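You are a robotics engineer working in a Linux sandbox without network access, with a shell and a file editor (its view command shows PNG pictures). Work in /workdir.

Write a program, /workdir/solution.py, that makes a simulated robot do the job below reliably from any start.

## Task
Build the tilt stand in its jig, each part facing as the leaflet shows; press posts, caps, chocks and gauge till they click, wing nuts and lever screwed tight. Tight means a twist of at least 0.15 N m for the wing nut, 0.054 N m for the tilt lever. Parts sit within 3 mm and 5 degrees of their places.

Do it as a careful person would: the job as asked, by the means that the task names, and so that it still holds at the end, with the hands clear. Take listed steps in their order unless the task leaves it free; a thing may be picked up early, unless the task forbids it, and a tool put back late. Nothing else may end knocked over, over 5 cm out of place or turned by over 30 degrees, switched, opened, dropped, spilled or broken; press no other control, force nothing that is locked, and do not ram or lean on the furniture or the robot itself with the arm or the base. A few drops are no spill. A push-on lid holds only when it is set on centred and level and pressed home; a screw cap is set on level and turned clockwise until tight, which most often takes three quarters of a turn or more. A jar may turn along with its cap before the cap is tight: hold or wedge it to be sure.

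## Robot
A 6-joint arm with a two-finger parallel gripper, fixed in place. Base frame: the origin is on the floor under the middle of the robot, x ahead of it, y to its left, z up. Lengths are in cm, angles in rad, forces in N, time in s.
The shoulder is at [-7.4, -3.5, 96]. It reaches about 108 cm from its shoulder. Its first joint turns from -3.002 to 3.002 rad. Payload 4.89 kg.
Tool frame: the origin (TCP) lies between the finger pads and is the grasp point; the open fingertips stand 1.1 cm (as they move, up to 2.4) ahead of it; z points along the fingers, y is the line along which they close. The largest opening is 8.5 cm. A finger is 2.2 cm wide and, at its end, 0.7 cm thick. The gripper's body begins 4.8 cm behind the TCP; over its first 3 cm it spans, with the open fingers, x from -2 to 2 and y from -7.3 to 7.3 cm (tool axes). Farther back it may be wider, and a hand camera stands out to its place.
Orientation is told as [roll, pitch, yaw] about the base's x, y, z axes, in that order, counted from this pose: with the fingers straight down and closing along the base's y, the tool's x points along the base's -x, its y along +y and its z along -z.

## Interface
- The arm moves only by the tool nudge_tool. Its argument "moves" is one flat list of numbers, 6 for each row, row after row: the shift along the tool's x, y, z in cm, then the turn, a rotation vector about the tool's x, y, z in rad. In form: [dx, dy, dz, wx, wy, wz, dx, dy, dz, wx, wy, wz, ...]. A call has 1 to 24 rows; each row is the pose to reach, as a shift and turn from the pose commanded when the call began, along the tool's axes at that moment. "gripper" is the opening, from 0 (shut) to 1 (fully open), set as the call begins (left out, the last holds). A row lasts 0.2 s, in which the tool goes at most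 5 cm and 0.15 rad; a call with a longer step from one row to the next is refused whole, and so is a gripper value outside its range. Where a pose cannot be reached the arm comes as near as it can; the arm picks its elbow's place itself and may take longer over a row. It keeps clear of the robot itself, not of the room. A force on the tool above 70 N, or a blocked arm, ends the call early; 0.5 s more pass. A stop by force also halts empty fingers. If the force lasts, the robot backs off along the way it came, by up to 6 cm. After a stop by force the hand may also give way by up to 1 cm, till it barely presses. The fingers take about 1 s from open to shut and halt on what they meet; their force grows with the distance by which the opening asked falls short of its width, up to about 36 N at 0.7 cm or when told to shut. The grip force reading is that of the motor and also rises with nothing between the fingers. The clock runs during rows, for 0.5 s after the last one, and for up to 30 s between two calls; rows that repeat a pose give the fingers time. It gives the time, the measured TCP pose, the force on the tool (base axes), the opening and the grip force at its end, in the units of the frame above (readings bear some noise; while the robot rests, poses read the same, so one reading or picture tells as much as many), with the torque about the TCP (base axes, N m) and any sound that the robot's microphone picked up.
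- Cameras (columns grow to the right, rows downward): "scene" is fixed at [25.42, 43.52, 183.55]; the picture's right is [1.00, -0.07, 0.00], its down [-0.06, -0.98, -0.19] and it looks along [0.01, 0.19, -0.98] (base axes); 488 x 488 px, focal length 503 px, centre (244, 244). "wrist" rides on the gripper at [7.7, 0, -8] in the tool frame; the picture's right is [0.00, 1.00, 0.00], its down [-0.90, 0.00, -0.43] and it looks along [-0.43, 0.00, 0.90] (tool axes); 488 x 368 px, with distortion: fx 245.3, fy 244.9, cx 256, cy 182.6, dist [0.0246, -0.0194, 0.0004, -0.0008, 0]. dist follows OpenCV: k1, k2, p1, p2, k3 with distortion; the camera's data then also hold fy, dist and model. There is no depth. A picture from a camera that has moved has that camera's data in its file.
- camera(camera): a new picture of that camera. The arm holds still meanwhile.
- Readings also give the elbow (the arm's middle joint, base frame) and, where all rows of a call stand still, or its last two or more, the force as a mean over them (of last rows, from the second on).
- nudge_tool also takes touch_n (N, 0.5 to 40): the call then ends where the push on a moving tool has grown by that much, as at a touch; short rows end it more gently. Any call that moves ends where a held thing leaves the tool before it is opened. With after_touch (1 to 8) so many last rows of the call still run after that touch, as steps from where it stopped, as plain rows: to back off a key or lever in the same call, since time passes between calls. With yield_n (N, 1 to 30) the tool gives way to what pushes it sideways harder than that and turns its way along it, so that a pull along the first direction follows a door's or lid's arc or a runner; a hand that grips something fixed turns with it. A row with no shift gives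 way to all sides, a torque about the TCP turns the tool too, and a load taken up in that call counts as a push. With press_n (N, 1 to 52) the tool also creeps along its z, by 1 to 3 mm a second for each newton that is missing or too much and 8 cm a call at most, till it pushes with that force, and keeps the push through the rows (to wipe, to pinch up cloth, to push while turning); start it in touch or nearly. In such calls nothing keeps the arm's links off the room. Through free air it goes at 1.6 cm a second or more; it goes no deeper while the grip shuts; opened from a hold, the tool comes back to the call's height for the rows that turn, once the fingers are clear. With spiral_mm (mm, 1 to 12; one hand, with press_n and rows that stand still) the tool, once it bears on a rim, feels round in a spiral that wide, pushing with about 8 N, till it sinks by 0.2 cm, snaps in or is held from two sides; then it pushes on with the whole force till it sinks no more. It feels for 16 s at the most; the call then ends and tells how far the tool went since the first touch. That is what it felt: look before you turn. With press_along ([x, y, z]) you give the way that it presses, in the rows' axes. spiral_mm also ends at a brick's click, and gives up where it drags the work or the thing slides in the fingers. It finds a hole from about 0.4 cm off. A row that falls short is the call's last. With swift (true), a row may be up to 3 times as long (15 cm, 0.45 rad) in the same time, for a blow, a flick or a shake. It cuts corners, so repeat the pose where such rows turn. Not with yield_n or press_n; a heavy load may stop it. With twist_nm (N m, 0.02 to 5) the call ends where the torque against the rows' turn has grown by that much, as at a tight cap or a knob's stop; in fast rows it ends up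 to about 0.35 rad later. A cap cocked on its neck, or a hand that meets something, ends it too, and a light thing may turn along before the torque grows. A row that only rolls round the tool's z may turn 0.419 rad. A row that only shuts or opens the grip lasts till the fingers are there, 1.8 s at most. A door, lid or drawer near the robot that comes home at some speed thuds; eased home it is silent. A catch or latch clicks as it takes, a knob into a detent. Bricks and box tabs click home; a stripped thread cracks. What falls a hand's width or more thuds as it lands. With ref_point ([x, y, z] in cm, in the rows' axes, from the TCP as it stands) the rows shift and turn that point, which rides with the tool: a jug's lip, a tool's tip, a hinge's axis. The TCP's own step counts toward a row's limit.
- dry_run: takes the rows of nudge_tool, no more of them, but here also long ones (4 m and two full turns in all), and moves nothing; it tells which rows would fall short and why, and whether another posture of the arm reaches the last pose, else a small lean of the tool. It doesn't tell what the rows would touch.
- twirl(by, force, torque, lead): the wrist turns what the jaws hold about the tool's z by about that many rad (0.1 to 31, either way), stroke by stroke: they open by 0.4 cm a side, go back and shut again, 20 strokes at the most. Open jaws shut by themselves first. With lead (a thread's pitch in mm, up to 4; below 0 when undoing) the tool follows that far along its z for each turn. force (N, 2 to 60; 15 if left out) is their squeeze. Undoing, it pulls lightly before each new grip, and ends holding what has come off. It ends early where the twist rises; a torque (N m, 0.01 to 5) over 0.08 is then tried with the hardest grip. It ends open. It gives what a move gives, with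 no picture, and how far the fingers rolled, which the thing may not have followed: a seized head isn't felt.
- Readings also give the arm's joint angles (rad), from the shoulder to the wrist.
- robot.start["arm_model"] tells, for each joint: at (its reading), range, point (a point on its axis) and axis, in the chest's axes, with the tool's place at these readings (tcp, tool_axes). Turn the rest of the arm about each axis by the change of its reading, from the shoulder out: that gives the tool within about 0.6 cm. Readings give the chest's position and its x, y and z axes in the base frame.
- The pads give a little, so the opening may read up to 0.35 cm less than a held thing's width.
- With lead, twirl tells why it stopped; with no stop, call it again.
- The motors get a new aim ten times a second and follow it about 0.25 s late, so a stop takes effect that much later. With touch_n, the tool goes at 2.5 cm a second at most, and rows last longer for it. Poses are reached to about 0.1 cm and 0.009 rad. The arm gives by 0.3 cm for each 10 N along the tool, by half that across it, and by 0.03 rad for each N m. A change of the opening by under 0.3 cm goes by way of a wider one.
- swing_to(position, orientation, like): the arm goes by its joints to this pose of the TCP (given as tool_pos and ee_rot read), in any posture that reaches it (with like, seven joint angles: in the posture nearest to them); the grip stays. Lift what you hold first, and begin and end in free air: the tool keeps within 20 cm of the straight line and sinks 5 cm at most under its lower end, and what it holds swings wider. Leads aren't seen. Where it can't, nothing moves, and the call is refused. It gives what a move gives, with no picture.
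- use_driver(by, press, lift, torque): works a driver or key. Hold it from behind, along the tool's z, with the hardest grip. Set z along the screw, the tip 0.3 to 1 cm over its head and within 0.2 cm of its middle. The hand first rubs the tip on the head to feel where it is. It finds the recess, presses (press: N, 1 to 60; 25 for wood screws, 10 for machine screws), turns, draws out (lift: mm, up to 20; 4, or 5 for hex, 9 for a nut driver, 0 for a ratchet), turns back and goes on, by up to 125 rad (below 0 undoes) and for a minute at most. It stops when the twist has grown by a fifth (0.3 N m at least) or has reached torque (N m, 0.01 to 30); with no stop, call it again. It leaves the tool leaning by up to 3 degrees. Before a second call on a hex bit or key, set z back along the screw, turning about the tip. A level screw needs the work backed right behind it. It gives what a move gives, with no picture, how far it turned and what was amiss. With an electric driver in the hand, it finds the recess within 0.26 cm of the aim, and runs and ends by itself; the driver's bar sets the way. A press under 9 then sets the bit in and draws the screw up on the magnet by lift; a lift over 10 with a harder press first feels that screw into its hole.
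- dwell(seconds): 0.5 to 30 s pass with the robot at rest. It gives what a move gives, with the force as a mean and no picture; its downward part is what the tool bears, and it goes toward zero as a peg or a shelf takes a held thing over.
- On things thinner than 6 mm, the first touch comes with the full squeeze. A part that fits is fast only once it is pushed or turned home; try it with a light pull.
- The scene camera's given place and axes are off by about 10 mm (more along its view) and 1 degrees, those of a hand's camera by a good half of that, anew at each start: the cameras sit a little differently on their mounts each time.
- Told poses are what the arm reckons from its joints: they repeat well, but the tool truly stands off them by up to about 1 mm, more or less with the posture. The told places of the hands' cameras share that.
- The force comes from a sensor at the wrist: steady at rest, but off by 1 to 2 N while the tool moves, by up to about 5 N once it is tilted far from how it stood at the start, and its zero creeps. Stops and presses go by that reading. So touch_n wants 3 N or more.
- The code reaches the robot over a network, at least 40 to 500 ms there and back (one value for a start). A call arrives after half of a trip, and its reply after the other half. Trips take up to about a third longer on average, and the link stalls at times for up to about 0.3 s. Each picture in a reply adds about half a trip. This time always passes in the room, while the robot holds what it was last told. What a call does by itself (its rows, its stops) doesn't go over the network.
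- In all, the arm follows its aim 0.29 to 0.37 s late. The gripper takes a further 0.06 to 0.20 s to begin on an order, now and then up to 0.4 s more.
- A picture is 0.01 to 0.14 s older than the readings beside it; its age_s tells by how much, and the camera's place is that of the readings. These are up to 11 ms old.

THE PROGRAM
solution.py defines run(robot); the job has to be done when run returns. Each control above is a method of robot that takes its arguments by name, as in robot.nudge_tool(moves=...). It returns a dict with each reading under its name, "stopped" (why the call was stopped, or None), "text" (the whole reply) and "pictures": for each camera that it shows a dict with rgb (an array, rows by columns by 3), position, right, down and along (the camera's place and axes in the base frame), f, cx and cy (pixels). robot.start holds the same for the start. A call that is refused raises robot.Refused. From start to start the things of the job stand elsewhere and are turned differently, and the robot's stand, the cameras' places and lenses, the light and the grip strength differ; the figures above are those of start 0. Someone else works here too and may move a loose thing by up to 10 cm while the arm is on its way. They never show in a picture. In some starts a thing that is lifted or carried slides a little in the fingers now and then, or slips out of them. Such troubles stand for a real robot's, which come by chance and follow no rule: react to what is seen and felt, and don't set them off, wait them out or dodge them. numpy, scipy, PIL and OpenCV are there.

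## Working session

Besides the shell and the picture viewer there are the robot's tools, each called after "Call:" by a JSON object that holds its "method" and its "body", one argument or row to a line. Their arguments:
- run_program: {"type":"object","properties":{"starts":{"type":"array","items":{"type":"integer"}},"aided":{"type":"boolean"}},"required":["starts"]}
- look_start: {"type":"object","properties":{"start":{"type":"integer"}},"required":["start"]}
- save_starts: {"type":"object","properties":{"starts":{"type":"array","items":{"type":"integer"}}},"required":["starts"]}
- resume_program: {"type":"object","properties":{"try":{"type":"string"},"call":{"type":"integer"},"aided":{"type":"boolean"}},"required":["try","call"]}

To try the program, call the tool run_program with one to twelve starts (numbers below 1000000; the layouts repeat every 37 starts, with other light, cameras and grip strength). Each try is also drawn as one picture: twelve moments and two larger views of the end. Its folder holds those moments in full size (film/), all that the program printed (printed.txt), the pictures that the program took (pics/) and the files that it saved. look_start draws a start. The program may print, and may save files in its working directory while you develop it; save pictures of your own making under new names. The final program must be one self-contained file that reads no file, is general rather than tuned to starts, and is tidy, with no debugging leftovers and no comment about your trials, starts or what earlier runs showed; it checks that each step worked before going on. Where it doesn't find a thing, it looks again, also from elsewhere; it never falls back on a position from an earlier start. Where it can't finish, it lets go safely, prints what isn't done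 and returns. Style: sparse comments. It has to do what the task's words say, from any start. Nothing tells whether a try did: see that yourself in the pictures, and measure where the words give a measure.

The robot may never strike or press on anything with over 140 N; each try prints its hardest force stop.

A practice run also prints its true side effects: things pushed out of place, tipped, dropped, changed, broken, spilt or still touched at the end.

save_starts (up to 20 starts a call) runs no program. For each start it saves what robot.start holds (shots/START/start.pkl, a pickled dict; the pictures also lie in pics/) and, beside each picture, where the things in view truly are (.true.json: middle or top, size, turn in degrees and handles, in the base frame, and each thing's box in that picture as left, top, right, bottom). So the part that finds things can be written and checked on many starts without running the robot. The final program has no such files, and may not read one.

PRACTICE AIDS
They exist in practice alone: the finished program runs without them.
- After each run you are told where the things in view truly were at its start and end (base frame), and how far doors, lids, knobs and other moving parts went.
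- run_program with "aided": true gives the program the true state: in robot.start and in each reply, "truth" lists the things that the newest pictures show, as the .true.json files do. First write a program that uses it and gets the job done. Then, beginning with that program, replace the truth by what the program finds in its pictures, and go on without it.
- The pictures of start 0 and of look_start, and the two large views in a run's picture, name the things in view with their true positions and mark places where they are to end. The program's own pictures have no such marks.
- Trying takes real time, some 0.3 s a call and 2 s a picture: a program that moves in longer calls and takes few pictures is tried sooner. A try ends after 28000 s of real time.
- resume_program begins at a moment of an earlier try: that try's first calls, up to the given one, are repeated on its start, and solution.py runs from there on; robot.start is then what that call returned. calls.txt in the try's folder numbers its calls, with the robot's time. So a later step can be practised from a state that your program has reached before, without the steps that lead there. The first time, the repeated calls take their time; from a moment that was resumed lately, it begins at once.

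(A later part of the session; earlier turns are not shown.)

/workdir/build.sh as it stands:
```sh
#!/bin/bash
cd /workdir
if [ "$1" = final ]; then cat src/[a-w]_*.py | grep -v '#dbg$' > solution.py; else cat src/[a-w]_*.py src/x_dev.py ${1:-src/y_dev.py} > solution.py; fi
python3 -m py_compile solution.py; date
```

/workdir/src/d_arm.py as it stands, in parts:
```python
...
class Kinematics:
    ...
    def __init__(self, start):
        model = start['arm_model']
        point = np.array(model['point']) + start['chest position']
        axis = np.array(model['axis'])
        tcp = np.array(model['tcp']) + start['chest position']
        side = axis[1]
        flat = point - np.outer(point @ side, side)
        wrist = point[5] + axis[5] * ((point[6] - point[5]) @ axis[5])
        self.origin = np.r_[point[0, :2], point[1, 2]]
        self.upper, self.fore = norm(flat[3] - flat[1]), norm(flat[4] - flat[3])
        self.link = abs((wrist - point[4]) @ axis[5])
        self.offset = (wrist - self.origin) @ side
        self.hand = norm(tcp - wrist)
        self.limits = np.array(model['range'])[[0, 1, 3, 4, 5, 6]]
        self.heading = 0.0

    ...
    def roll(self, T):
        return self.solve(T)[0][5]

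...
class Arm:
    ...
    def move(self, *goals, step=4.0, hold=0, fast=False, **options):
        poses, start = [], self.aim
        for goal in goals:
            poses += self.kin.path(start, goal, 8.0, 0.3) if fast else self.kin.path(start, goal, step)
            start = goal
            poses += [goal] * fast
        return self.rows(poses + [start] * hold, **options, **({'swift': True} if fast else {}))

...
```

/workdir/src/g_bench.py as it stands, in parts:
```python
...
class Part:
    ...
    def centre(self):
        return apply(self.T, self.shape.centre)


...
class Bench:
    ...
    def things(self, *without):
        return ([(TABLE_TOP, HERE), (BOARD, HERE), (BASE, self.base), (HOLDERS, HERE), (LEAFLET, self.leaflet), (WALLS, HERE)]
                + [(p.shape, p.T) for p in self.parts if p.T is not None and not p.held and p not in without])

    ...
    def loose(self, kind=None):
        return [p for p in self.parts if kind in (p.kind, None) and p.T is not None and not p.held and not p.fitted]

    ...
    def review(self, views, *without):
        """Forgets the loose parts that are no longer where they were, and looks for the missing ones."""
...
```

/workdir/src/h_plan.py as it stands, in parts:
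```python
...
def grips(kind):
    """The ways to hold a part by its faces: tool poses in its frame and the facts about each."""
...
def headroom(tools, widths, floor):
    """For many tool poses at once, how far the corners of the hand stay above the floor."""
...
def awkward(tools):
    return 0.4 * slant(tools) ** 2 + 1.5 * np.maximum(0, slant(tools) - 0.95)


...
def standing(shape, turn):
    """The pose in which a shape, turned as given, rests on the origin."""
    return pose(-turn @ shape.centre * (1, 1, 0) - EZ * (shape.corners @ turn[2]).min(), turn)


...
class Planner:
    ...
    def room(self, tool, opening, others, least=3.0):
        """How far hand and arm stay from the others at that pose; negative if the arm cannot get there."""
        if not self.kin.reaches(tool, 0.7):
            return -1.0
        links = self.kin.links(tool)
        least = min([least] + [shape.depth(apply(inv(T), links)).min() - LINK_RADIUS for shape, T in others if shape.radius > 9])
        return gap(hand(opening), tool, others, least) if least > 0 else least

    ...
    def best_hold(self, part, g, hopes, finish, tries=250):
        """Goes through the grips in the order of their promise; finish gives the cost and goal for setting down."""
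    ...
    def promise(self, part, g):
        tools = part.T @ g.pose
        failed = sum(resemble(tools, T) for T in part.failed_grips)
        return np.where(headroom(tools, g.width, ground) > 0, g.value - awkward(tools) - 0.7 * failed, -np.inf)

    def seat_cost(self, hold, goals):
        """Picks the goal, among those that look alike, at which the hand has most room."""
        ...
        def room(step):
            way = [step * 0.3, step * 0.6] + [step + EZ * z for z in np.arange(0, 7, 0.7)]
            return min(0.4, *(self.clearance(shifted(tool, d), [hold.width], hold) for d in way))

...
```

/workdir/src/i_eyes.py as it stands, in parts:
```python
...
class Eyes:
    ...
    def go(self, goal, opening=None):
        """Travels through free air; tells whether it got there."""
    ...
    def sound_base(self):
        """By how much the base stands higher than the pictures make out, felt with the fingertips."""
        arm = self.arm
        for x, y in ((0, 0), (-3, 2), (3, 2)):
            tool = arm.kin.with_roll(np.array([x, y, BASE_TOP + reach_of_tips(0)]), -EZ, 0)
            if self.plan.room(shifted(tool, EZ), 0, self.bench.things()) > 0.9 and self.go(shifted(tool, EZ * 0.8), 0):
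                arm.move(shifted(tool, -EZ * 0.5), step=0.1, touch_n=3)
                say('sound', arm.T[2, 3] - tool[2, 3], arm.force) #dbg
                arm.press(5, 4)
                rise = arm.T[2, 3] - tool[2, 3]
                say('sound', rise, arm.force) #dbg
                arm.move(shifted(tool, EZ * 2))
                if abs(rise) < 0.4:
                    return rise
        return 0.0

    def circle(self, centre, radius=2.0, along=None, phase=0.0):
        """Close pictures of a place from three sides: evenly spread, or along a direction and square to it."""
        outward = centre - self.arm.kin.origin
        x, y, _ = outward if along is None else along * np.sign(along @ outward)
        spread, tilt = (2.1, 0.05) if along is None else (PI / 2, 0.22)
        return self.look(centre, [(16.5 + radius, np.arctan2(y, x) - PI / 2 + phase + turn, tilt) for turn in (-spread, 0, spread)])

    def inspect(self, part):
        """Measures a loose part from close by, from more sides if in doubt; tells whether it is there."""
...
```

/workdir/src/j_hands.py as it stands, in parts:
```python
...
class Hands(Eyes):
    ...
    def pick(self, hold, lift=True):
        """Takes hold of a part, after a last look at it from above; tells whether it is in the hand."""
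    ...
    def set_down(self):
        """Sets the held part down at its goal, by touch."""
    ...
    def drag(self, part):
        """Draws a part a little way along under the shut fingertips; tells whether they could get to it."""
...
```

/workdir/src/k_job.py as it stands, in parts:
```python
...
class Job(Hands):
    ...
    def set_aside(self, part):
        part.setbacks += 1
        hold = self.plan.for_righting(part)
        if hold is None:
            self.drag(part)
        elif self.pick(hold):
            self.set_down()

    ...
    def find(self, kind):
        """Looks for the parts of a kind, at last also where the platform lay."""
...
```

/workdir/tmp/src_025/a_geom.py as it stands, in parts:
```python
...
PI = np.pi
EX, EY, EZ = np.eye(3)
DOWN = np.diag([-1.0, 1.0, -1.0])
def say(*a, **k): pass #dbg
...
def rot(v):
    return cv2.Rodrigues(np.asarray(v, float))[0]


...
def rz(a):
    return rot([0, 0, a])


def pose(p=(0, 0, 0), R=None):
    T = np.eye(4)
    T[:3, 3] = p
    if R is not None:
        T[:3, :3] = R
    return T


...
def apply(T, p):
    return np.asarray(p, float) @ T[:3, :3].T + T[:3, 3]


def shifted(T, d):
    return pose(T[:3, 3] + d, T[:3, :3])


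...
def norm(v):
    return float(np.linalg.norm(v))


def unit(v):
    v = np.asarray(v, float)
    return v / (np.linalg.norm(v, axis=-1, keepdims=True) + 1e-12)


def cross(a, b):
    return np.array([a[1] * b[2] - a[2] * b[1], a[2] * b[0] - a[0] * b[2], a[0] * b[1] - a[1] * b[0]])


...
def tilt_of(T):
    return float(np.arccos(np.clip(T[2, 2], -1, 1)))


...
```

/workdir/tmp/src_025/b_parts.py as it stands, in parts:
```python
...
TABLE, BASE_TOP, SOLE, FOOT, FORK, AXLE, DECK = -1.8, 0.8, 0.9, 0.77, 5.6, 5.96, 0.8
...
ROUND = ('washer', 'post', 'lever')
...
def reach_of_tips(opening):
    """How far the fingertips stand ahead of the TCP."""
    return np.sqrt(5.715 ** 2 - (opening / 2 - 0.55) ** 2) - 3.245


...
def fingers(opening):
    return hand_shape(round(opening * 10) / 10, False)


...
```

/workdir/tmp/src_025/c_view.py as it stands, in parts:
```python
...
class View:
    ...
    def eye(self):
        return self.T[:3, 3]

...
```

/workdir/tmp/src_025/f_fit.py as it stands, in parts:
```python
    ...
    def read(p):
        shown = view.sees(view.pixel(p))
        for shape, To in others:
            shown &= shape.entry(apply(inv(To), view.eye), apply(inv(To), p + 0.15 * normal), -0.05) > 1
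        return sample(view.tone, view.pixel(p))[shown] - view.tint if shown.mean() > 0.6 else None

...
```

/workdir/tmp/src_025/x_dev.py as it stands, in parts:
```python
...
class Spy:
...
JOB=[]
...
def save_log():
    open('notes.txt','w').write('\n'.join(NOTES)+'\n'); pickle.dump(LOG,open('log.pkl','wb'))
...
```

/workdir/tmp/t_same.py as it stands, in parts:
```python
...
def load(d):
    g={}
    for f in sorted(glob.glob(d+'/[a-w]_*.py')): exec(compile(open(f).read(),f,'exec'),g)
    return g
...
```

```bash
cd /workdir; cat > src/y_plant_body.py <<'E'
def run(robot):
    p0=robot.start['pictures']['scene']['position']; scen=min(SCEN,key=lambda s:norm(np.subtract(p0,s[0])))[1]
    robot=Spy(robot); job=Job(robot); JOB.append(job); arm,plan,bench=job.arm,job.plan,job.bench
    def pull(part,step):
        others=bench.things(part); pts=apply(part.T,part.shape.hull); top=pts[pts[:,2]>pts[:,2].max()-0.05].mean(0)
        for lean,k in itertools.product([0*EX]+[a*l for l in (0.3,0.6,0.9) for a in (EX,EY,-EY)],range(12)):
            R=rz(k*PI/6)@rot(lean)@DOWN; tips=fingers(0).corners@R.T; tool=pose(top-tips[tips[:,2]<tips[:,2].min()+0.01].mean(0),R)
            if all(plan.room(shifted(tool,d),0,others,0.2)>0.05 for d in (0*EZ,step,step/2,EZ*2,EZ*4,step+EZ*2)):
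                keep=plan.for_dragging; plan.for_dragging=lambda p:(tool,step); job.drag(part); plan.for_dragging=keep; part.drags=0; return
        say('no pull',level=0)
    def push(start,step,speed):
        y=unit(step); tools=[pose(start+EZ*(0.15+reach_of_tips(0)),np.array([cross(s*y,-EZ),s*y,-EZ]).T) for s in (1,-1)]
        tool=min(tools,key=lambda T:abs(arm.kin.roll(T)))
        job.go(shifted(tool,EZ*4),0); arm.move(tool,step=0.5,touch_n=4)
        arm.move(shifted(arm.aim,step),step=speed,**({'touch_n':4} if speed<0.6 else {})); arm.move(shifted(arm.T,-y*0.3),shifted(arm.T,EZ*7-y*0.3),step=1.5,hold=1)
    def plant(kind,at,yaw,turn,then):
        for _ in range(5):
            job.find(kind); part=min(bench.loose(kind),key=lambda p:tilt_of(p.T)+p.setbacks)
            if not job.inspect(part): continue
            spins=[rz(k*PI/6) for k in range(12)] if kind in ROUND else [np.eye(3)]
            goals=[pose(at,rz(yaw+f))@standing(part.shape,turn@s) for s in spins for f in (0,PI)]; g=grips(kind)
            hopes=plan.promise(part,g)-np.min([np.where((headroom(G@g.pose,g.width,ground)>0)&(abs((G@g.pose)[:,2,1])<0.3),awkward(G@g.pose),np.inf) for G in goals],0)
            hold=plan.best_hold(part,g,hopes,lambda h:plan.seat_cost(h,[G for G in goals if abs((G@h.G)[2,1])<0.3]))
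            if hold is None: job.set_aside(part); continue
            if job.pick(hold):
                job.set_down(); c=part.centre
                if then[0]=='push': push(np.array(then[1],float),np.array(then[2],float),then[3])
                else: job.inspect(part); pull(part,np.array(then[1],float))
                part.T=None; bench.review(job.circle(c+np.array(then[-1 if then[0]=='pull' else 2])*0.7,7))
                say('PLANTED',kind,[p.centre.round(1).tolist() for p in bench.loose(kind)],level=0); return
        say('not planted',kind,level=0)
    I=np.eye(3); LIE=rot(EY*PI/2)
    table={'rim':('right post',lambda:plant('post',(0,-10.6,0),0,LIE,('push',(0,-12.4,0),(0,2.2,0),0.2))),
        'under':('right post',lambda:plant('post',(20.5,-1,0),0,LIE,('push',(20.5,-3,0),(0,3.2,0),1.6))),
        'endon':('right post',lambda:plant('post',(20.5,-2.5,0),PI/2,LIE,('push',(20.5,-6.5,0),(0,6.9,0),0.4))),
        'park':('left post',lambda:(job.inspect(bench.parts[0]),job.set_aside(bench.parts[0]),say('PARKED',level=0))),
        'chock':('right chock',lambda:plant('chock',(9.3,-6.6,BASE_TOP),0,I,('pull',(-1.3,2.3,0)))),
        'cap':('right cap',lambda:plant('cap',(-9.3,-6.6,BASE_TOP),0,I,('pull',(1.6,2.0,0)))),
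        'nut':('right wing nut',lambda:plant('nut',(5,1,BASE_TOP),PI/2,I,('pull',(2.2,-1,0)))),
        'washer':('right washer',lambda:plant('washer',(14.5,-1,0),0,I,('pull',(-1.9,3.5,0)))),
        'gauge':('gauge',lambda:plant('gauge',(-14,0,0),PI/2,I,('pull',(1.4,0,0))))}
    fit=job.fit
    def planted(slot):
        for s in scen:
            if table[s][0]==slot.name:
                try: table[s][1]()
                except Stuck: raise
                except Exception: say('harness',traceback.format_exc()); print('harness error')
        fit(slot)
    job.fit=planted
    try: job.run()
    except Exception: NOTES.append(traceback.format_exc()); print(NOTES[-1][-400:])
    finally: print(scen,'cpu',round(time.process_time()),'real',round(time.time()-robot.t0)); save_log()
E
cat > tmp/mk_plant.py <<'E'
import pickle,sys
S=eval(sys.argv[1])
T=[(list(map(float,pickle.load(open(f'/workdir/shots/{s}/start.pkl','rb'))['pictures']['scene']['position'])),v.split()) for s,v in S.items()]
open('/workdir/src/y_plant.py','w').write(f'\nSCEN={T}\n'+open('/workdir/src/y_plant_body.py').read())
E
sleep 20; python3 tmp/mk_plant.py "{136:'park chock',137:'under',138:'rim cap',139:'endon nut',140:'washer park',141:'rim chock',142:'under cap',143:'nut rim gauge',144:'endon washer',145:'park cap',146:'under chock',147:'washer nut gauge'}" && ./build.sh src/y_plant.py
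```

```text
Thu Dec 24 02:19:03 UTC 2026
```

Call:
{"method": "run_program", "body": {
  "starts": [136,137,138,139,140,141,142,143,144,145,146,147],
  "aided": true
}}

```text
start 136: the program ran to its end; ended at 1106 s after 636 calls; force stops 0; side effects: none; picture: runs/033_start136/film.png
truly, at the start (base frame, cm): bearing upright middle [67.6, 47.4, 78.9], turned -160.0 degrees; thick washer middle [35.1, 44.8, 76.8], turned -45.0 degrees; bearing upright middle [37.7, 63.0, 77.1], turned 137.0 degrees; thick washer middle [39.5, 49.1, 76.8], turned -45.0 degrees; tilt platform middle [81.8, 24.8, 78.0], turned -45.0 degrees; wing nut middle [60.3, 52.0, 76.7], turned -159.0 degrees; rest post middle [65.4, 15.9, 78.5], turned -45.0 degrees; wing nut middle [42.1, 59.1, 76.7], turned -117.0 degrees; rest post middle [68.9, 12.4, 78.5], turned -45.0 degrees; bearing cap middle [56.4, 65.9, 74.7], turned 25.0 degrees; wheel chock middle [37.5, 38.0, 76.6], turned 47.0 degrees; bearing cap middle [44.3, 32.6, 76.5], turned 145.0 degrees; wheel chock middle [47.2, 41.2, 76.6], turned -176.0 degrees; angle gauge middle [25.3, 51.2, 75.5], turned -138.0 degrees; tilt lever middle [48.4, 28.1, 79.2], turned -22.0 degrees
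truly, at the end (base frame, cm): bearing upright middle [55.4, 41.0, 79.8], turned -45.0 degrees; thick washer middle [70.3, 31.1, 77.6], turned -77.0 degrees; bearing upright middle [67.8, 28.6, 79.8], turned -45.0 degrees; thick washer middle [57.9, 43.6, 77.6], turned -128.0 degrees; tilt platform middle [59.9, 32.0, 82.5], turned -45.0 degrees; wing nut middle [57.9, 43.6, 78.7], turned -27.0 degrees; wing nut middle [70.3, 31.1, 78.7], turned 138.0 degrees; bearing cap middle [66.7, 27.4, 83.0], turned -46.0 degrees; wheel chock middle [62.8, 28.5, 83.5], turned -45.0 degrees; bearing cap middle [54.2, 39.9, 83.0], turned 135.0 degrees; wheel chock middle [55.3, 36.0, 83.5], turned -45.0 degrees; angle gauge middle [55.3, 28.6, 84.1], turned -45.0 degrees; tilt lever middle [68.0, 26.1, 85.8], turned -12.0 degrees; stand base middle [60.5, 33.7, 77.3], turned -45.0 degrees; blue project board middle [62.2, 35.4, 75.8], turned -45.0 degrees; tilt stand leaflet middle [85.5, 52.2, 87.3], turned -42.0 degrees
266 t502 PARKED
345 t621 LOST platform 0 [-35.143 8.254 15.164]
505 t867 DRAG chock [-1.3 2.3 0] 0.6 [0.011 -0.012 -0.489] [-0.354 1.626 -0.5]
514 t882 PLANTED chock [[8.3, -4.9, 1.7]]
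520 t891 NO PLAN chock [8.258 -4.919 1.678]
523 t908 DRAG chock [1.25 -2.165 0] 0.6 [-0.018 -0.042 -0.72] [0.424 -0.141 1.1]
The tilt stand is built.
Clicks: 7. Twists: left wing nut 0.48 N m, right wing nut 0.49 N m, lever 0.36 N m
['park', 'chock'] cpu 67 real 1614

start 137: the program ran to its end; ended at 1981 s after 1086 calls; force stops 0; side effects: none; picture: runs/033_start137/film.png
truly, at the start (base frame, cm): bearing upright middle [0.1, 57.1, 78.0], turned 109.0 degrees; thick washer middle [13.2, 56.5, 76.8], turned 0.0 degrees; bearing upright middle [8.8, 79.7, 78.9], turned 164.0 degrees; thick washer middle [13.2, 62.7, 76.8], turned 0.0 degrees; tilt platform middle [60.3, 75.4, 78.0], turned 0.0 degrees; wing nut middle [28.0, 54.1, 76.7], turned -24.0 degrees; rest post middle [55.0, 57.5, 78.5], turned 0.0 degrees; wing nut middle [1.4, 69.3, 74.9], turned 145.0 degrees; rest post middle [60.0, 57.5, 78.5], turned 0.0 degrees; bearing cap middle [28.2, 77.3, 76.5], turned 41.0 degrees; wheel chock middle [46.8, 77.9, 76.6], turned -158.0 degrees; bearing cap middle [1.0, 75.7, 74.7], turned 160.0 degrees; wheel chock middle [35.1, 80.5, 76.6], turned 176.0 degrees; angle gauge middle [19.1, 79.1, 77.3], turned 61.0 degrees; tilt lever middle [51.3, 51.1, 77.4], turned -144.0 degrees; stand base middle [39.0, 66.5, 77.3], turned 0.0 degrees
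truly, at the end (base frame, cm): bearing upright middle [47.9, 68.1, 79.8], turned 0.0 degrees; thick washer middle [47.8, 71.7, 77.6], turned -7.0 degrees; bearing upright middle [30.3, 68.1, 79.8], turned 0.0 degrees; thick washer middle [30.2, 71.7, 77.6], turned 23.0 degrees; tilt platform middle [39.8, 64.9, 82.5], turned 0.0 degrees; wing nut middle [30.2, 71.7, 78.7], turned -170.0 degrees; wing nut middle [47.8, 71.6, 78.7], turned -178.0 degrees; bearing cap middle [30.3, 66.5, 83.0], turned -180.0 degrees; wheel chock middle [44.3, 64.5, 83.5], turned 180.0 degrees; bearing cap middle [47.9, 66.5, 83.0], turned 0.0 degrees; wheel chock middle [33.7, 64.5, 83.5], turned -180.0 degrees; angle gauge middle [39.0, 59.3, 84.1], turned -1.0 degrees; tilt lever middle [49.7, 66.4, 85.8], turned 40.0 degrees; stand base middle [39.0, 66.5, 77.3], turned 0.0 degrees; blue project board middle [39.0, 69.0, 75.8], turned 0.0 degrees; tilt stand leaflet middle [38.1, 96.8, 87.3], turned -1.0 degrees
317 t641 PLANTED post []
317 t641 HUNT post 0 1
341 t683 HUNT post 12 6
389 t758 HUNT post 24 10
443 t838 HUNT post 0 10
467 t884 HUNT post 12 11
515 t967 HUNT post 24 10
593 t1097 UNCOVER
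611 t1138 HUNT post 0 21
635 t1180 HUNT post 12 24
716 t1314 LOST post 0 [-18.515 0.687 4.974]
The tilt stand is built.
Clicks: 7. Twists: left wing nut 0.43 N m, right wing nut 0.42 N m, lever 0.14 N m
['under'] cpu 134 real 2507

start 138: the program ran to its end; ended at 1237 s after 735 calls; force stops 0; side effects: none; picture: runs/033_start138/film.png
truly, at the start (base frame, cm): bearing upright middle [48.7, 48.8, 78.9], turned 51.0 degrees; thick washer middle [42.2, 30.6, 76.8], turned -45.0 degrees; bearing upright middle [69.6, 40.4, 78.9], turned -143.0 degrees; thick washer middle [46.6, 35.0, 76.8], turned -45.0 degrees; tilt platform middle [88.9, 10.7, 78.0], turned -45.0 degrees; wing nut middle [43.0, 21.5, 74.9], turned 2.0 degrees; rest post middle [72.5, 1.8, 78.5], turned -45.0 degrees; wing nut middle [46.6, 43.8, 76.7], turned -106.0 degrees; rest post middle [76.0, -1.8, 78.5], turned -45.0 degrees; bearing cap middle [58.3, 48.6, 76.5], turned -67.0 degrees; wheel chock middle [78.6, 25.2, 76.6], turned 150.0 degrees; bearing cap middle [52.6, 12.6, 74.7], turned -92.0 degrees; wheel chock middle [36.8, 42.4, 74.8], turned 166.0 degrees; angle gauge middle [56.0, 44.1, 77.3], turned 133.0 degrees; tilt lever middle [58.7, 10.5, 79.2], turned -78.0 degrees; stand base middle [67.5, 19.4, 77.3], turned -45.0 degrees
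truly, at the end (base frame, cm): bearing upright middle [74.9, 14.3, 79.8], turned -45.0 degrees; thick washer middle [77.5, 16.9, 77.6], turned 8.0 degrees; bearing upright middle [62.5, 26.8, 79.8], turned -45.0 degrees; thick washer middle [65.0, 29.3, 77.6], turned 9.0 degrees; tilt platform middle [67.0, 17.7, 82.5], turned -45.0 degrees; wing nut middle [65.0, 29.3, 78.7], turned -36.0 degrees; wing nut middle [77.4, 16.8, 78.7], turned -46.0 degrees; bearing cap middle [61.3, 25.7, 83.0], turned -45.0 degrees; wheel chock middle [62.4, 21.8, 83.5], turned -45.0 degrees; bearing cap middle [73.8, 13.2, 83.0], turned 136.0 degrees; wheel chock middle [69.9, 14.2, 83.5], turned -45.0 degrees; angle gauge middle [62.4, 14.4, 84.1], turned -45.0 degrees; tilt lever middle [75.1, 11.8, 85.8], turned -179.0 degrees; stand base middle [67.5, 19.4, 77.3], turned -45.0 degrees; blue project board middle [69.3, 21.2, 75.8], turned -45.0 degrees; tilt stand leaflet middle [91.4, 42.7, 87.3], turned -37.0 degrees
331 t573 PLANTED post []
542 t905 DRAG cap [1.6 2 0] 0.6 [-0.05 0.032 -0.208] [0.424 0.424 0.1]
551 t919 PLANTED cap []
551 t919 HUNT cap 0 4
569 t944 NO PLAN cap [-7.935 -4.986 1.574]
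572 t960 DRAG cap [-1.25 -2.165 0] 0.6 [-0.069 -0.057 -0.217] [1.344 0.353 -0.1]
The tilt stand is built.
Clicks: 7. Twists: left wing nut 0.44 N m, right wing nut 0.41 N m, lever 0.35 N m
['rim', 'cap'] cpu 80 real 1820

start 139: the program ran to its end; ended at 1612 s after 868 calls; force stops 0; side effects: none; picture: runs/033_start139/film.png
truly, at the start (base frame, cm): bearing upright middle [60.8, 16.4, 78.9], turned 74.0 degrees; thick washer middle [38.7, 41.2, 76.8], turned -45.0 degrees; bearing upright middle [27.1, 49.8, 77.1], turned -35.0 degrees; thick washer middle [43.1, 45.6, 76.8], turned -45.0 degrees; tilt platform middle [85.3, 21.3, 78.0], turned -45.0 degrees; wing nut middle [59.0, 46.8, 76.7], turned -145.0 degrees; rest post middle [68.9, 12.4, 78.5], turned -45.0 degrees; wing nut middle [50.1, 47.4, 76.7], turned -111.0 degrees; rest post middle [72.5, 8.8, 78.5], turned -45.0 degrees; bearing cap middle [49.7, 36.8, 76.5], turned 91.0 degrees; wheel chock middle [40.4, 58.2, 74.8], turned -151.0 degrees; bearing cap middle [64.5, 46.4, 76.5], turned -33.0 degrees; wheel chock middle [61.2, 66.2, 74.8], turned -136.0 degrees; angle gauge middle [44.1, 61.2, 75.5], turned -166.0 degrees; tilt lever middle [73.8, 18.5, 79.2], turned 137.0 degrees
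truly, at the end (base frame, cm): bearing upright middle [59.0, 37.4, 79.8], turned -45.0 degrees; bearing upright middle [71.3, 24.9, 79.8], turned -45.0 degrees; thick washer middle [61.5, 40.0, 77.6], turned -74.0 degrees; tilt platform middle [63.4, 28.4, 82.5], turned -46.0 degrees; wing nut middle [73.9, 27.5, 78.7], turned -45.0 degrees; wing nut middle [61.5, 40.0, 78.7], turned -25.0 degrees; bearing cap middle [57.8, 36.3, 83.0], turned -46.0 degrees; wheel chock middle [58.8, 32.5, 83.5], turned -46.0 degrees; bearing cap middle [70.2, 23.8, 83.0], turned -45.0 degrees; wheel chock middle [66.3, 24.9, 83.5], turned 134.0 degrees; angle gauge middle [58.8, 25.0, 84.1], turned -46.0 degrees; tilt lever middle [71.5, 22.4, 85.8], turned 144.0 degrees; stand base middle [64.0, 30.1, 77.3], turned -45.0 degrees; blue project board middle [65.8, 31.8, 75.8], turned -45.0 degrees; tilt stand leaflet middle [86.9, 52.8, 87.3], turned -53.0 degrees
168 t288 LOST nut 0 [-13.269 7.309 10.604]
288 t544 DRAG nut [2.2 -1 0] 0.9 [0.031 -0.052 -0.126] [-0.354 0.353 0.8]
297 t560 PLANTED nut [[4.9, 0.9, 1.8]]
339 t633 LOST nut 0 [-13.853 2.493 13.114]
458 t880 PLANTED post [[20.5, -1.9, 0.7]]
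The tilt stand is built.
Clicks: 7. Twists: left wing nut 0.44 N m, right wing nut 0.47 N m, lever 0.37 N m
['endon', 'nut'] cpu 73 real 2250

start 140: the program ran to its end; ended at 1318 s after 669 calls; force stops 0; side effects: none; picture: runs/033_start140/film.png
truly, at the start (base frame, cm): bearing upright middle [28.1, 57.2, 77.1], turned 77.0 degrees; thick washer middle [38.7, 48.3, 76.8], turned -45.0 degrees; bearing upright middle [43.9, 72.3, 74.8], turned -39.0 degrees; thick washer middle [43.1, 52.7, 76.8], turned -45.0 degrees; tilt platform middle [86.4, 25.5, 78.0], turned -35.0 degrees; wing nut middle [48.4, 35.1, 76.7], turned -30.0 degrees; rest post middle [68.9, 19.4, 78.5], turned -45.0 degrees; wing nut middle [48.3, 54.9, 76.7], turned 137.0 degrees; rest post middle [72.5, 15.9, 78.5], turned -45.0 degrees; bearing cap middle [59.8, 56.2, 76.5], turned -165.0 degrees; wheel chock middle [75.8, 48.1, 76.6], turned -32.0 degrees; bearing cap middle [78.4, 40.9, 76.5], turned 148.0 degrees; wheel chock middle [37.8, 64.6, 74.8], turned -38.0 degrees; angle gauge middle [55.0, 69.7, 77.3], turned -148.0 degrees; tilt lever middle [76.9, 2.1, 77.4], turned 35.0 degrees; stand base middle [64.0, 37.1, 77.3], turned -45.0 degrees
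truly, at the end (base frame, cm): bearing upright middle [59.0, 44.5, 79.8], turned -45.0 degrees; thick washer middle [73.9, 34.6, 77.6], turned -174.0 degrees; bearing upright middle [71.4, 32.0, 79.8], turned -45.0 degrees; thick washer middle [61.5, 47.0, 77.6], turned -15.0 degrees; tilt platform middle [63.5, 35.4, 82.5], turned -45.0 degrees; wing nut middle [73.9, 34.5, 78.7], turned -37.0 degrees; wing nut middle [61.5, 47.0, 78.7], turned 156.0 degrees; bearing cap middle [57.8, 43.4, 83.0], turned -45.0 degrees; wheel chock middle [58.9, 39.5, 83.5], turned -45.0 degrees; bearing cap middle [70.2, 30.9, 83.0], turned -45.0 degrees; wheel chock middle [66.3, 31.9, 83.5], turned -45.0 degrees; angle gauge middle [58.9, 32.1, 84.1], turned -46.0 degrees; tilt lever middle [71.6, 29.5, 85.8], turned -4.0 degrees; stand base middle [64.0, 37.1, 77.3], turned -45.0 degrees; blue project board middle [65.8, 38.9, 75.8], turned -45.0 degrees; tilt stand leaflet middle [90.6, 54.2, 87.3], turned -41.0 degrees
160 t300 pick failed [-0.078 -0.271 -0.373 0.011 -0.004 0.003] [-0.049 -0.361 -0.05]
176 t337 pick failed [-0.03 -0.019 -0.215 -0.007 0.002 -0.004] [0.276 -0.502 -0.03]
190 t365 pick failed [-0.009 0.043 -0.197 0.001 -0.002 0.004] [0.446 -0.7 -0.19]
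204 t394 pick failed [-0.02 0.066 -0.205 0.003 -0.002 -0.001] [0.729 -0.6 -0.27]
225 t429 pick failed [-0.03 -0.073 -0.227 0 0.002 -0.001] [0.984 -1.081 -0.36]
226 t431 not planted washer
395 t809 PARKED
The tilt stand is built.
Clicks: 7. Twists: left wing nut 0.44 N m, right wing nut 0.44 N m, lever 0.23 N m
['washer', 'park'] cpu 72 real 1810

start 141: the program ran to its end; ended at 1186 s after 715 calls; force stops 0; side effects: none; picture: runs/033_start141/film.png
truly, at the start (base frame, cm): bearing upright middle [39.2, 48.2, 78.9], turned -111.0 degrees; thick washer middle [13.2, 51.5, 76.8], turned 0.0 degrees; bearing upright middle [7.4, 74.3, 78.9], turned 79.0 degrees; thick washer middle [13.2, 57.7, 76.8], turned 0.0 degrees; tilt platform middle [60.3, 70.4, 78.0], turned 0.0 degrees; wing nut middle [5.2, 60.5, 76.7], turned 118.0 degrees; rest post middle [55.0, 52.5, 78.5], turned 0.0 degrees; wing nut middle [10.0, 81.3, 75.1], turned -60.0 degrees; rest post middle [60.0, 52.5, 78.5], turned 0.0 degrees; bearing cap middle [12.8, 62.7, 76.5], turned 143.0 degrees; wheel chock middle [35.6, 77.4, 76.6], turned 89.0 degrees; bearing cap middle [24.9, 73.2, 76.5], turned -42.0 degrees; wheel chock middle [43.5, 75.0, 76.6], turned -59.0 degrees; angle gauge middle [23.8, 49.0, 77.3], turned -175.0 degrees; tilt lever middle [71.6, 49.7, 79.2], turned -18.0 degrees
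truly, at the end (base frame, cm): bearing upright middle [30.3, 63.1, 79.8], turned 0.0 degrees; thick washer middle [47.8, 66.8, 77.6], turned 52.0 degrees; bearing upright middle [47.9, 63.1, 79.8], turned 0.0 degrees; thick washer middle [30.3, 66.7, 77.6], turned -7.0 degrees; tilt platform middle [39.9, 59.9, 82.5], turned 0.0 degrees; wing nut middle [30.3, 66.7, 78.7], turned -175.0 degrees; wing nut middle [47.9, 66.7, 78.7], turned -6.0 degrees; bearing cap middle [47.9, 61.5, 83.0], turned 0.0 degrees; wheel chock middle [33.8, 59.6, 83.5], turned -180.0 degrees; bearing cap middle [30.3, 61.5, 83.0], turned 0.0 degrees; wheel chock middle [44.4, 59.5, 83.5], turned -180.0 degrees; angle gauge middle [39.1, 54.3, 84.1], turned 0.0 degrees; tilt lever middle [49.8, 61.5, 85.8], turned -105.0 degrees; stand base middle [39.1, 61.5, 77.3], turned 0.0 degrees; blue project board middle [39.0, 64.0, 75.8], turned 0.0 degrees; tilt stand leaflet middle [37.4, 92.4, 87.3], turned -4.0 degrees
210 t353 LOST nut 0 [-28.584 20.867 4.534]
382 t652 PLANTED post [[-0.0, -10.4, 0.7]]
576 t941 DRAG chock [-1.3 2.3 0] 0.6 [0.01 0.021 -0.472] [-0.499 -0.501 -0.4]
585 t955 PLANTED chock [[8.1, -4.9, 1.8]]
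591 t964 NO PLAN chock [8.148 -4.895 1.771]
596 t983 DRAG chock [1.25 -2.165 0] 0.6 [0.045 0.021 -0.533] [0.001 -0.6 -0.3]
The tilt stand is built.
Clicks: 7. Twists: left wing nut 0.43 N m, right wing nut 0.45 N m, lever 0.46 N m
['rim', 'chock'] cpu 68 real 1735

start 142: the program ran to its end; ended at 1431 s after 879 calls; force stops 0; side effects: none; picture: runs/033_start142/film.png
truly, at the start (base frame, cm): bearing upright middle [25.8, 65.7, 78.9], turned 2.0 degrees; bearing upright middle [13.7, 71.7, 78.9], turned 6.0 degrees; thick washer middle [13.2, 62.7, 76.8], turned 0.0 degrees; tilt platform middle [60.3, 75.4, 78.0], turned 0.0 degrees; wing nut middle [5.7, 68.3, 76.7], turned 117.0 degrees; rest post middle [55.0, 57.5, 78.5], turned 0.0 degrees; wing nut middle [38.6, 51.8, 75.4], turned -94.0 degrees; rest post middle [60.0, 57.5, 78.5], turned 0.0 degrees; bearing cap middle [44.2, 77.7, 76.5], turned 21.0 degrees; wheel chock middle [1.1, 63.5, 74.8], turned -140.0 degrees; bearing cap middle [9.3, 55.2, 76.5], turned -45.0 degrees; wheel chock middle [10.9, 81.4, 76.6], turned -85.0 degrees; angle gauge middle [12.2, 87.1, 75.5], turned -13.0 degrees; tilt lever middle [71.1, 55.4, 79.2], turned -47.0 degrees; stand base middle [39.0, 66.5, 77.3], turned 0.0 degrees; blue project board middle [39.0, 69.0, 75.8], turned 0.0 degrees
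truly, at the end (base frame, cm): bearing upright middle [30.2, 68.1, 79.8], turned 0.0 degrees; thick washer middle [47.9, 71.6, 77.6], turned -99.0 degrees; bearing upright middle [47.8, 68.0, 79.8], turned 0.0 degrees; thick washer middle [30.3, 71.7, 77.6], turned -36.0 degrees; tilt platform middle [39.9, 64.9, 82.5], turned 0.0 degrees; wing nut middle [30.2, 71.7, 78.7], turned -177.0 degrees; wing nut middle [47.8, 71.6, 78.7], turned 175.0 degrees; bearing cap middle [30.2, 66.5, 83.0], turned 0.0 degrees; wheel chock middle [44.4, 64.4, 83.5], turned 180.0 degrees; bearing cap middle [47.8, 66.4, 83.0], turned 0.0 degrees; wheel chock middle [33.8, 64.5, 83.5], turned 0.0 degrees; angle gauge middle [39.0, 59.3, 84.1], turned 0.0 degrees; tilt lever middle [49.8, 66.4, 85.8], turned -126.0 degrees; stand base middle [39.0, 66.5, 77.3], turned 0.0 degrees; blue project board middle [39.0, 69.0, 75.8], turned 0.0 degrees; tilt stand leaflet middle [46.1, 99.8, 87.3], turned 4.0 degrees
307 t543 PLANTED post []
307 t543 HUNT post 0 1
331 t580 HUNT post 12 5
379 t649 HUNT post 24 15
457 t762 UNCOVER
472 t794 HUNT post 0 26
496 t832 HUNT post 12 28
532 t876 NO PLAN post [2.839 -6.83 0.746]
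538 t883 HUNT post 0 28
694 t1123 DRAG cap [1.6 2 0] 0.6 [-0.029 0.057 -0.113] [-1.6 -1.5 1.9]
703 t1136 PLANTED cap [[-8.7, -5.9, 1.5]]
715 t1152 NO PLAN cap [-8.694 -5.84 1.479]
718 t1166 DRAG cap [-1.25 -2.165 0] 0 [-0.021 0.04 0.014] [0.2 -0.3 0.5]
The tilt stand is built.
Clicks: 7. Twists: left wing nut 0.52 N m, right wing nut 0.45 N m, lever 0.38 N m
['under', 'cap'] cpu 136 real 2042

start 143: the program ran to its end; ended at 1239 s after 712 calls; force stops 0; side effects: none; picture: runs/033_start143/film.png
truly, at the start (base frame, cm): bearing upright middle [11.7, 87.0, 78.9], turned -171.0 degrees; thick washer middle [13.2, 61.5, 76.8], turned 0.0 degrees; bearing upright middle [18.5, 66.6, 78.9], turned 0.0 degrees; thick washer middle [13.2, 67.7, 76.8], turned 0.0 degrees; tilt platform middle [60.3, 80.4, 78.0], turned 0.0 degrees; wing nut middle [30.8, 56.7, 75.2], turned 125.0 degrees; rest post middle [55.0, 62.5, 78.5], turned 0.0 degrees; wing nut middle [9.1, 72.7, 76.7], turned -177.0 degrees; rest post middle [60.0, 62.5, 78.5], turned 0.0 degrees; bearing cap middle [4.9, 55.5, 74.7], turned 118.0 degrees; wheel chock middle [38.0, 58.9, 76.6], turned 92.0 degrees; bearing cap middle [34.2, 84.0, 76.5], turned 179.0 degrees; wheel chock middle [18.4, 74.9, 76.6], turned -135.0 degrees; angle gauge middle [2.6, 70.4, 75.5], turned -24.0 degrees; tilt lever middle [70.5, 58.2, 79.2], turned -65.0 degrees
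truly, at the end (base frame, cm): bearing upright middle [47.8, 73.1, 79.8], turned 0.0 degrees; thick washer middle [47.8, 76.7, 77.6], turned -8.0 degrees; bearing upright middle [30.1, 73.1, 79.8], turned 0.0 degrees; thick washer middle [30.2, 76.7, 77.6], turned -42.0 degrees; tilt platform middle [39.8, 69.9, 82.5], turned 0.0 degrees; wing nut middle [30.2, 76.7, 78.7], turned 7.0 degrees; wing nut middle [47.8, 76.7, 78.7], turned 178.0 degrees; bearing cap middle [47.8, 71.5, 83.0], turned 180.0 degrees; wheel chock middle [33.7, 69.5, 83.5], turned 180.0 degrees; bearing cap middle [30.1, 71.5, 83.0], turned 180.0 degrees; wheel chock middle [44.3, 69.5, 83.5], turned 0.0 degrees; angle gauge middle [39.0, 64.3, 84.1], turned 0.0 degrees; tilt lever middle [49.7, 71.5, 85.8], turned -147.0 degrees; stand base middle [39.0, 71.5, 77.3], turned 0.0 degrees; blue project board middle [39.0, 74.0, 75.8], turned 0.0 degrees; tilt stand leaflet middle [41.2, 105.3, 87.3], turned -5.0 degrees
152 t248 LOST nut 0 [-29.897 1.251 6.143]
244 t437 DRAG nut [2.2 -1 0] 0.9 [0.021 0.074 -0.238] [-1.598 2.801 -1.7]
253 t451 PLANTED nut [[5.9, 0.2, 1.6]]
270 t482 pick failed [0.035 0.169 -0.642 -0.003 0.001 -0.006] [0.29 0.21 0.23]
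384 t699 PLANTED post [[0.0, -10.6, 0.7]]
450 t808 LOST platform 0 [16.683 1.506 14.043]
625 t1081 DRAG gauge [1.4 0 0] 0 [0.001 -0.013 -0.041] [-0.3 0.4 0.8]
633 t1093 PLANTED gauge [[-12.6, -0.0, 1.5]]
The tilt stand is built.
Clicks: 7. Twists: left wing nut 0.46 N m, right wing nut 0.43 N m, lever 0.28 N m
['nut', 'rim', 'gauge'] cpu 67 real 1829

start 144: the program ran to its end; ended at 2082 s after 1065 calls; force stops 0; side effects: none; picture: runs/033_start144/film.png
truly, at the start (base frame, cm): bearing upright middle [27.7, 47.8, 78.1], turned -126.0 degrees; thick washer middle [31.6, 34.2, 76.8], turned -45.0 degrees; bearing upright middle [46.7, 55.3, 78.9], turned 91.0 degrees; thick washer middle [36.0, 38.5, 76.8], turned -45.0 degrees; tilt platform middle [78.3, 14.2, 78.0], turned -45.0 degrees; wing nut middle [33.2, 28.9, 76.7], turned -7.0 degrees; rest post middle [61.9, 5.3, 78.5], turned -45.0 degrees; wing nut middle [36.1, 25.0, 76.7], turned -80.0 degrees; rest post middle [65.4, 1.8, 78.5], turned -45.0 degrees; bearing cap middle [45.0, 31.4, 76.5], turned -77.0 degrees; wheel chock middle [58.8, 36.8, 76.6], turned 141.0 degrees; bearing cap middle [66.0, 29.8, 76.5], turned 15.0 degrees; wheel chock middle [39.0, 19.5, 74.8], turned -152.0 degrees; angle gauge middle [22.1, 41.9, 75.0], turned -94.0 degrees; tilt lever middle [55.9, 8.2, 79.2], turned -110.0 degrees; stand base middle [56.9, 23.0, 77.3], turned -45.0 degrees
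truly, at the end (base frame, cm): bearing upright middle [64.3, 17.8, 79.8], turned -45.0 degrees; thick washer middle [66.9, 20.4, 77.6], turned 67.0 degrees; bearing upright middle [51.8, 30.3, 79.8], turned -45.0 degrees; thick washer middle [54.4, 32.8, 77.6], turned -128.0 degrees; tilt platform middle [56.5, 21.2, 82.5], turned -45.0 degrees; wing nut middle [66.8, 20.4, 78.7], turned -51.0 degrees; wing nut middle [54.4, 32.8, 78.7], turned -33.0 degrees; bearing cap middle [50.7, 29.1, 83.0], turned 135.0 degrees; wheel chock middle [51.9, 25.2, 83.5], turned 135.0 degrees; bearing cap middle [63.2, 16.7, 83.0], turned -45.0 degrees; wheel chock middle [59.4, 17.7, 83.5], turned 135.0 degrees; angle gauge middle [51.9, 17.8, 84.1], turned -45.0 degrees; tilt lever middle [64.6, 15.3, 85.8], turned -149.0 degrees; stand base middle [56.9, 22.9, 77.3], turned -45.0 degrees; blue project board middle [58.7, 24.7, 75.8], turned -45.0 degrees; tilt stand leaflet middle [85.8, 40.4, 87.3], turned -37.0 degrees
122 t240 pick failed [-0.067 -0.434 -0.222 0.021 0.003 -0.003] [-0.481 0.665 -0.05]
148 t286 LOST washer 0 [2.79 -3.329 13.673]
164 t316 DRAG washer [-1.9 3.5 0] 0 [0.036 -0.004 -0.008] [-1.626 -0.495 2]
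173 t334 PLANTED washer [[-4.2, -3.0, 1.1]]
193 t368 pick failed [-0.06 0.123 -0.098 0.001 0.005 -0.003] [-0.615 -0.403 1.1]
218 t412 pick failed [0.062 0.009 -0.086 0 -0.001 0.001] [-0.58 -0.933 0.97]
246 t457 LOST washer 0 [-3.326 -4.086 3.553]
274 t505 LOST washer 0 [8.9 5.17 7.383]
287 t527 NO PLAN washer [12.54 3.547 0.242]
290 t543 DRAG washer [0 2.5 0] 0.3 [0.052 -0.022 -0.286] [-0.141 -0.283 0.7]
299 t561 NO PLAN washer [12.545 4.58 0.151]
302 t576 DRAG washer [0 2.5 0] 0.3 [0.041 0.039 -0.189] [-0.212 0.212 0.7]
310 t592 NO PLAN washer [12.516 6.531 0.151]
313 t606 DRAG washer [-0 -2.5 0] 0.3 [0.04 0.042 -0.139] [-0.071 0.778 -0.4]
322 t624 NO PLAN washer [12.473 5.565 0.227]
328 t633 NEIGHBOUR platform
450 t899 LOST nut 0 [-21.018 -12.613 6.103]
576 t1156 PLANTED post [[20.5, -0.9, 0.7]]
913 t1776 pick failed [-0.077 0.042 -0.751 0.002 -0.005 0] [-0.636 -0.071 0.5]
The tilt stand is built.
Clicks: 7. Twists: left wing nut 0.44 N m, right wing nut 0.46 N m, lever 0.18 N m
['endon', 'washer'] cpu 120 real 2600

start 145: the program ran to its end; ended at 1153 s after 663 calls; force stops 0; side effects: none; picture: runs/033_start145/film.png
truly, at the start (base frame, cm): bearing upright middle [69.2, 39.2, 78.9], turned -153.0 degrees; thick washer middle [35.1, 37.7, 76.8], turned -45.0 degrees; bearing upright middle [46.4, 61.5, 78.9], turned 30.0 degrees; thick washer middle [39.5, 42.1, 76.8], turned -45.0 degrees; tilt platform middle [81.8, 17.7, 78.0], turned -45.0 degrees; wing nut middle [54.1, 18.2, 76.7], turned 123.0 degrees; rest post middle [65.4, 8.8, 78.5], turned -45.0 degrees; wing nut middle [39.5, 26.5, 75.1], turned -166.0 degrees; rest post middle [68.9, 5.3, 78.5], turned -45.0 degrees; bearing cap middle [24.9, 40.9, 74.7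], turned 21.0 degrees; wheel chock middle [52.0, 45.3, 76.6], turned 56.0 degrees; bearing cap middle [33.1, 49.5, 74.7], turned 142.0 degrees; wheel chock middle [29.7, 38.3, 76.6], turned 90.0 degrees; angle gauge middle [38.0, 57.3, 75.5], turned 134.0 degrees; tilt lever middle [79.6, -5.5, 77.4], turned -67.0 degrees
truly, at the end (base frame, cm): bearing upright middle [55.3, 33.9, 79.8], turned -45.0 degrees; thick washer middle [70.4, 24.0, 77.6], turned -53.0 degrees; bearing upright middle [67.8, 21.4, 79.8], turned -45.0 degrees; thick washer middle [57.9, 36.4, 77.6], turned 81.0 degrees; tilt platform middle [59.9, 24.8, 82.5], turned -45.0 degrees; wing nut middle [57.9, 36.4, 78.7], turned 149.0 degrees; wing nut middle [70.3, 23.9, 78.7], turned 141.0 degrees; bearing cap middle [54.2, 32.8, 83.0], turned 135.0 degrees; wheel chock middle [55.3, 28.9, 83.5], turned -46.0 degrees; bearing cap middle [66.7, 20.3, 83.0], turned 136.0 degrees; wheel chock middle [62.8, 21.3, 83.5], turned -46.0 degrees; angle gauge middle [55.4, 21.4, 84.1], turned -45.0 degrees; tilt lever middle [68.0, 18.9, 85.8], turned -105.0 degrees; stand base middle [60.4, 26.5, 77.3], turned -45.0 degrees; blue project board middle [62.2, 28.3, 75.8], turned -45.0 degrees; tilt stand leaflet middle [74.0, 58.0, 87.3], turned -42.0 degrees
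284 t540 PARKED
487 t857 no pull
493 t865 PLANTED cap [[-9.3, -6.6, 1.5]]
The tilt stand is built.
Clicks: 7. Twists: left wing nut 0.44 N m, right wing nut 0.43 N m, lever 0.30 N m
['park', 'cap'] cpu 62 real 1627

start 146: the program ran to its end; ended at 1593 s after 950 calls; force stops 0; side effects: none; picture: runs/033_start146/film.png
truly, at the start (base frame, cm): bearing upright middle [13.5, 51.6, 78.9], turned 0.0 degrees; thick washer middle [3.2, 46.5, 76.8], turned 0.0 degrees; bearing upright middle [-10.0, 53.3, 78.0], turned 95.0 degrees; thick washer middle [3.2, 52.7, 76.8], turned 0.0 degrees; tilt platform middle [50.3, 65.4, 78.0], turned 0.0 degrees; wing nut middle [4.6, 55.7, 76.7], turned 7.0 degrees; rest post middle [45.0, 47.5, 78.5], turned 0.0 degrees; wing nut middle [-6.1, 58.6, 74.9], turned 83.0 degrees; rest post middle [50.0, 47.5, 78.5], turned 0.0 degrees; bearing cap middle [18.4, 71.7, 76.5], turned -11.0 degrees; wheel chock middle [23.1, 71.5, 76.6], turned -166.0 degrees; bearing cap middle [-2.5, 71.0, 76.5], turned 120.0 degrees; wheel chock middle [19.0, 41.2, 74.8], turned 64.0 degrees; angle gauge middle [4.9, 78.2, 75.5], turned 70.0 degrees; tilt lever middle [47.8, 40.5, 77.4], turned 0.0 degrees; stand base middle [29.0, 56.5, 77.3], turned 0.0 degrees
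truly, at the end (base frame, cm): bearing upright middle [20.2, 58.2, 79.8], turned 0.0 degrees; thick washer middle [37.8, 61.7, 77.6], turned -114.0 degrees; bearing upright middle [37.8, 58.1, 79.8], turned 0.0 degrees; thick washer middle [20.2, 61.8, 77.6], turned -159.0 degrees; tilt platform middle [29.8, 54.9, 82.5], turned 0.0 degrees; wing nut middle [20.2, 61.7, 78.7], turned -167.0 degrees; wing nut middle [37.8, 61.7, 78.7], turned 2.0 degrees; bearing cap middle [20.2, 56.6, 83.0], turned 0.0 degrees; wheel chock middle [23.7, 54.6, 83.5], turned 0.0 degrees; bearing cap middle [37.8, 56.5, 83.0], turned 0.0 degrees; wheel chock middle [34.3, 54.5, 83.5], turned 180.0 degrees; angle gauge middle [29.0, 49.4, 84.1], turned 0.0 degrees; tilt lever middle [39.7, 56.5, 85.8], turned -51.0 degrees; stand base middle [29.0, 56.5, 77.3], turned 0.0 degrees; blue project board middle [29.0, 59.0, 75.8], turned 0.0 degrees; tilt stand leaflet middle [39.4, 89.3, 87.3], turned 3.0 degrees
324 t605 PLANTED post []
324 t605 HUNT post 0 1
348 t642 HUNT post 12 10
396 t711 HUNT post 24 18
474 t818 UNCOVER
491 t853 HUNT post 0 23
515 t893 HUNT post 12 21
545 t930 HUNT post 0 21
569 t966 HUNT post 12 22
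817 t1347 DRAG chock [-1.3 2.3 0] 0.6 [-0.003 0.031 -0.419] [1.301 -1.299 0]
826 t1362 PLANTED chock [[8.2, -4.9, 1.7]]
832 t1370 NO PLAN chock [8.235 -4.911 1.675]
835 t1388 DRAG chock [1.25 -2.165 0] 0.6 [0.025 0.004 -0.648] [1.7 -0.298 -1.3]
The tilt stand is built.
Clicks: 7. Twists: left wing nut 0.47 N m, right wing nut 0.43 N m, lever 0.18 N m
['under', 'chock'] cpu 132 real 2171

start 147: the program ran to its end; ended at 1355 s after 762 calls; force stops 0; side effects: none; picture: runs/033_start147/film.png
truly, at the start (base frame, cm): bearing upright middle [30.8, 44.3, 77.1], turned 112.0 degrees; thick washer middle [35.1, 30.6, 76.8], turned -45.0 degrees; bearing upright middle [52.7, 53.4, 78.9], turned -1.0 degrees; thick washer middle [39.5, 35.0, 76.8], turned -45.0 degrees; tilt platform middle [81.8, 10.7, 78.0], turned -45.0 degrees; wing nut middle [52.5, 32.8, 76.7], turned -47.0 degrees; rest post middle [65.4, 1.8, 78.5], turned -45.0 degrees; wing nut middle [66.0, 38.8, 76.7], turned -53.0 degrees; rest post middle [68.9, -1.8, 78.5], turned -45.0 degrees; bearing cap middle [42.6, 46.2, 76.5], turned 126.0 degrees; wheel chock middle [70.1, 34.4, 76.6], turned 56.0 degrees; bearing cap middle [38.4, 20.9, 75.8], turned 164.0 degrees; wheel chock middle [26.5, 37.8, 74.8], turned -51.0 degrees; angle gauge middle [68.7, 27.4, 77.3], turned -79.0 degrees; tilt lever middle [69.8, 3.2, 79.2], turned -70.0 degrees; stand base middle [60.5, 19.4, 77.3], turned -45.0 degrees
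truly, at the end (base frame, cm): bearing upright middle [67.8, 14.2, 79.8], turned -45.0 degrees; thick washer middle [70.4, 16.8, 77.6], turned -21.0 degrees; bearing upright middle [55.4, 26.7, 79.8], turned -45.0 degrees; thick washer middle [57.9, 29.3, 77.6], turned 10.0 degrees; tilt platform middle [59.9, 17.6, 82.5], turned -45.0 degrees; wing nut middle [57.9, 29.3, 78.7], turned -34.0 degrees; wing nut middle [70.4, 16.8, 78.7], turned -46.0 degrees; bearing cap middle [54.2, 25.6, 83.0], turned 135.0 degrees; wheel chock middle [55.3, 21.7, 83.5], turned -45.0 degrees; bearing cap middle [66.7, 13.1, 83.0], turned -45.0 degrees; wheel chock middle [62.8, 14.2, 83.5], turned -45.0 degrees; angle gauge middle [55.3, 14.3, 84.1], turned -45.0 degrees; tilt lever middle [68.0, 11.7, 85.8], turned -29.0 degrees; stand base middle [60.5, 19.4, 77.3], turned -45.0 degrees; blue project board middle [62.2, 21.2, 75.8], turned -45.0 degrees; tilt stand leaflet middle [84.6, 38.9, 87.3], turned -44.0 degrees
124 t218 pick failed [-0.037 0.021 -0.062 -0.004 -0.001 0.002] [0.29 -0.191 1.21]
142 t253 pick failed [-0.023 -0.042 -0.229 0.003 0.003 -0.003] [-0.212 -0.042 0.11]
160 t284 pick failed [-0.057 -0.086 -0.217 0.001 -0.008 0.004] [-0.608 -0.127 0.11]
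181 t318 pick failed [0.099 0.042 -0.222 -0.008 -0.004 0.003] [0 0.311 -0.02]
199 t348 pick failed [0.016 0.063 -0.226 0.001 0.004 0.002] [0.403 -0.177 0.04]
200 t350 not planted washer
311 t571 no pull
317 t580 PLANTED nut [[5.0, 0.9, 1.8]]
674 t1193 DRAG gauge [1.4 0 0] 0 [0.031 0.036 -0.05] [0.354 0.07 0.6]
682 t1205 PLANTED gauge [[-12.6, -0.0, 1.5]]
The tilt stand is built.
Clicks: 7. Twists: left wing nut 0.43 N m, right wing nut 0.42 N m, lever 0.42 N m
['washer', 'nut', 'gauge'] cpu 87 real 1941
```

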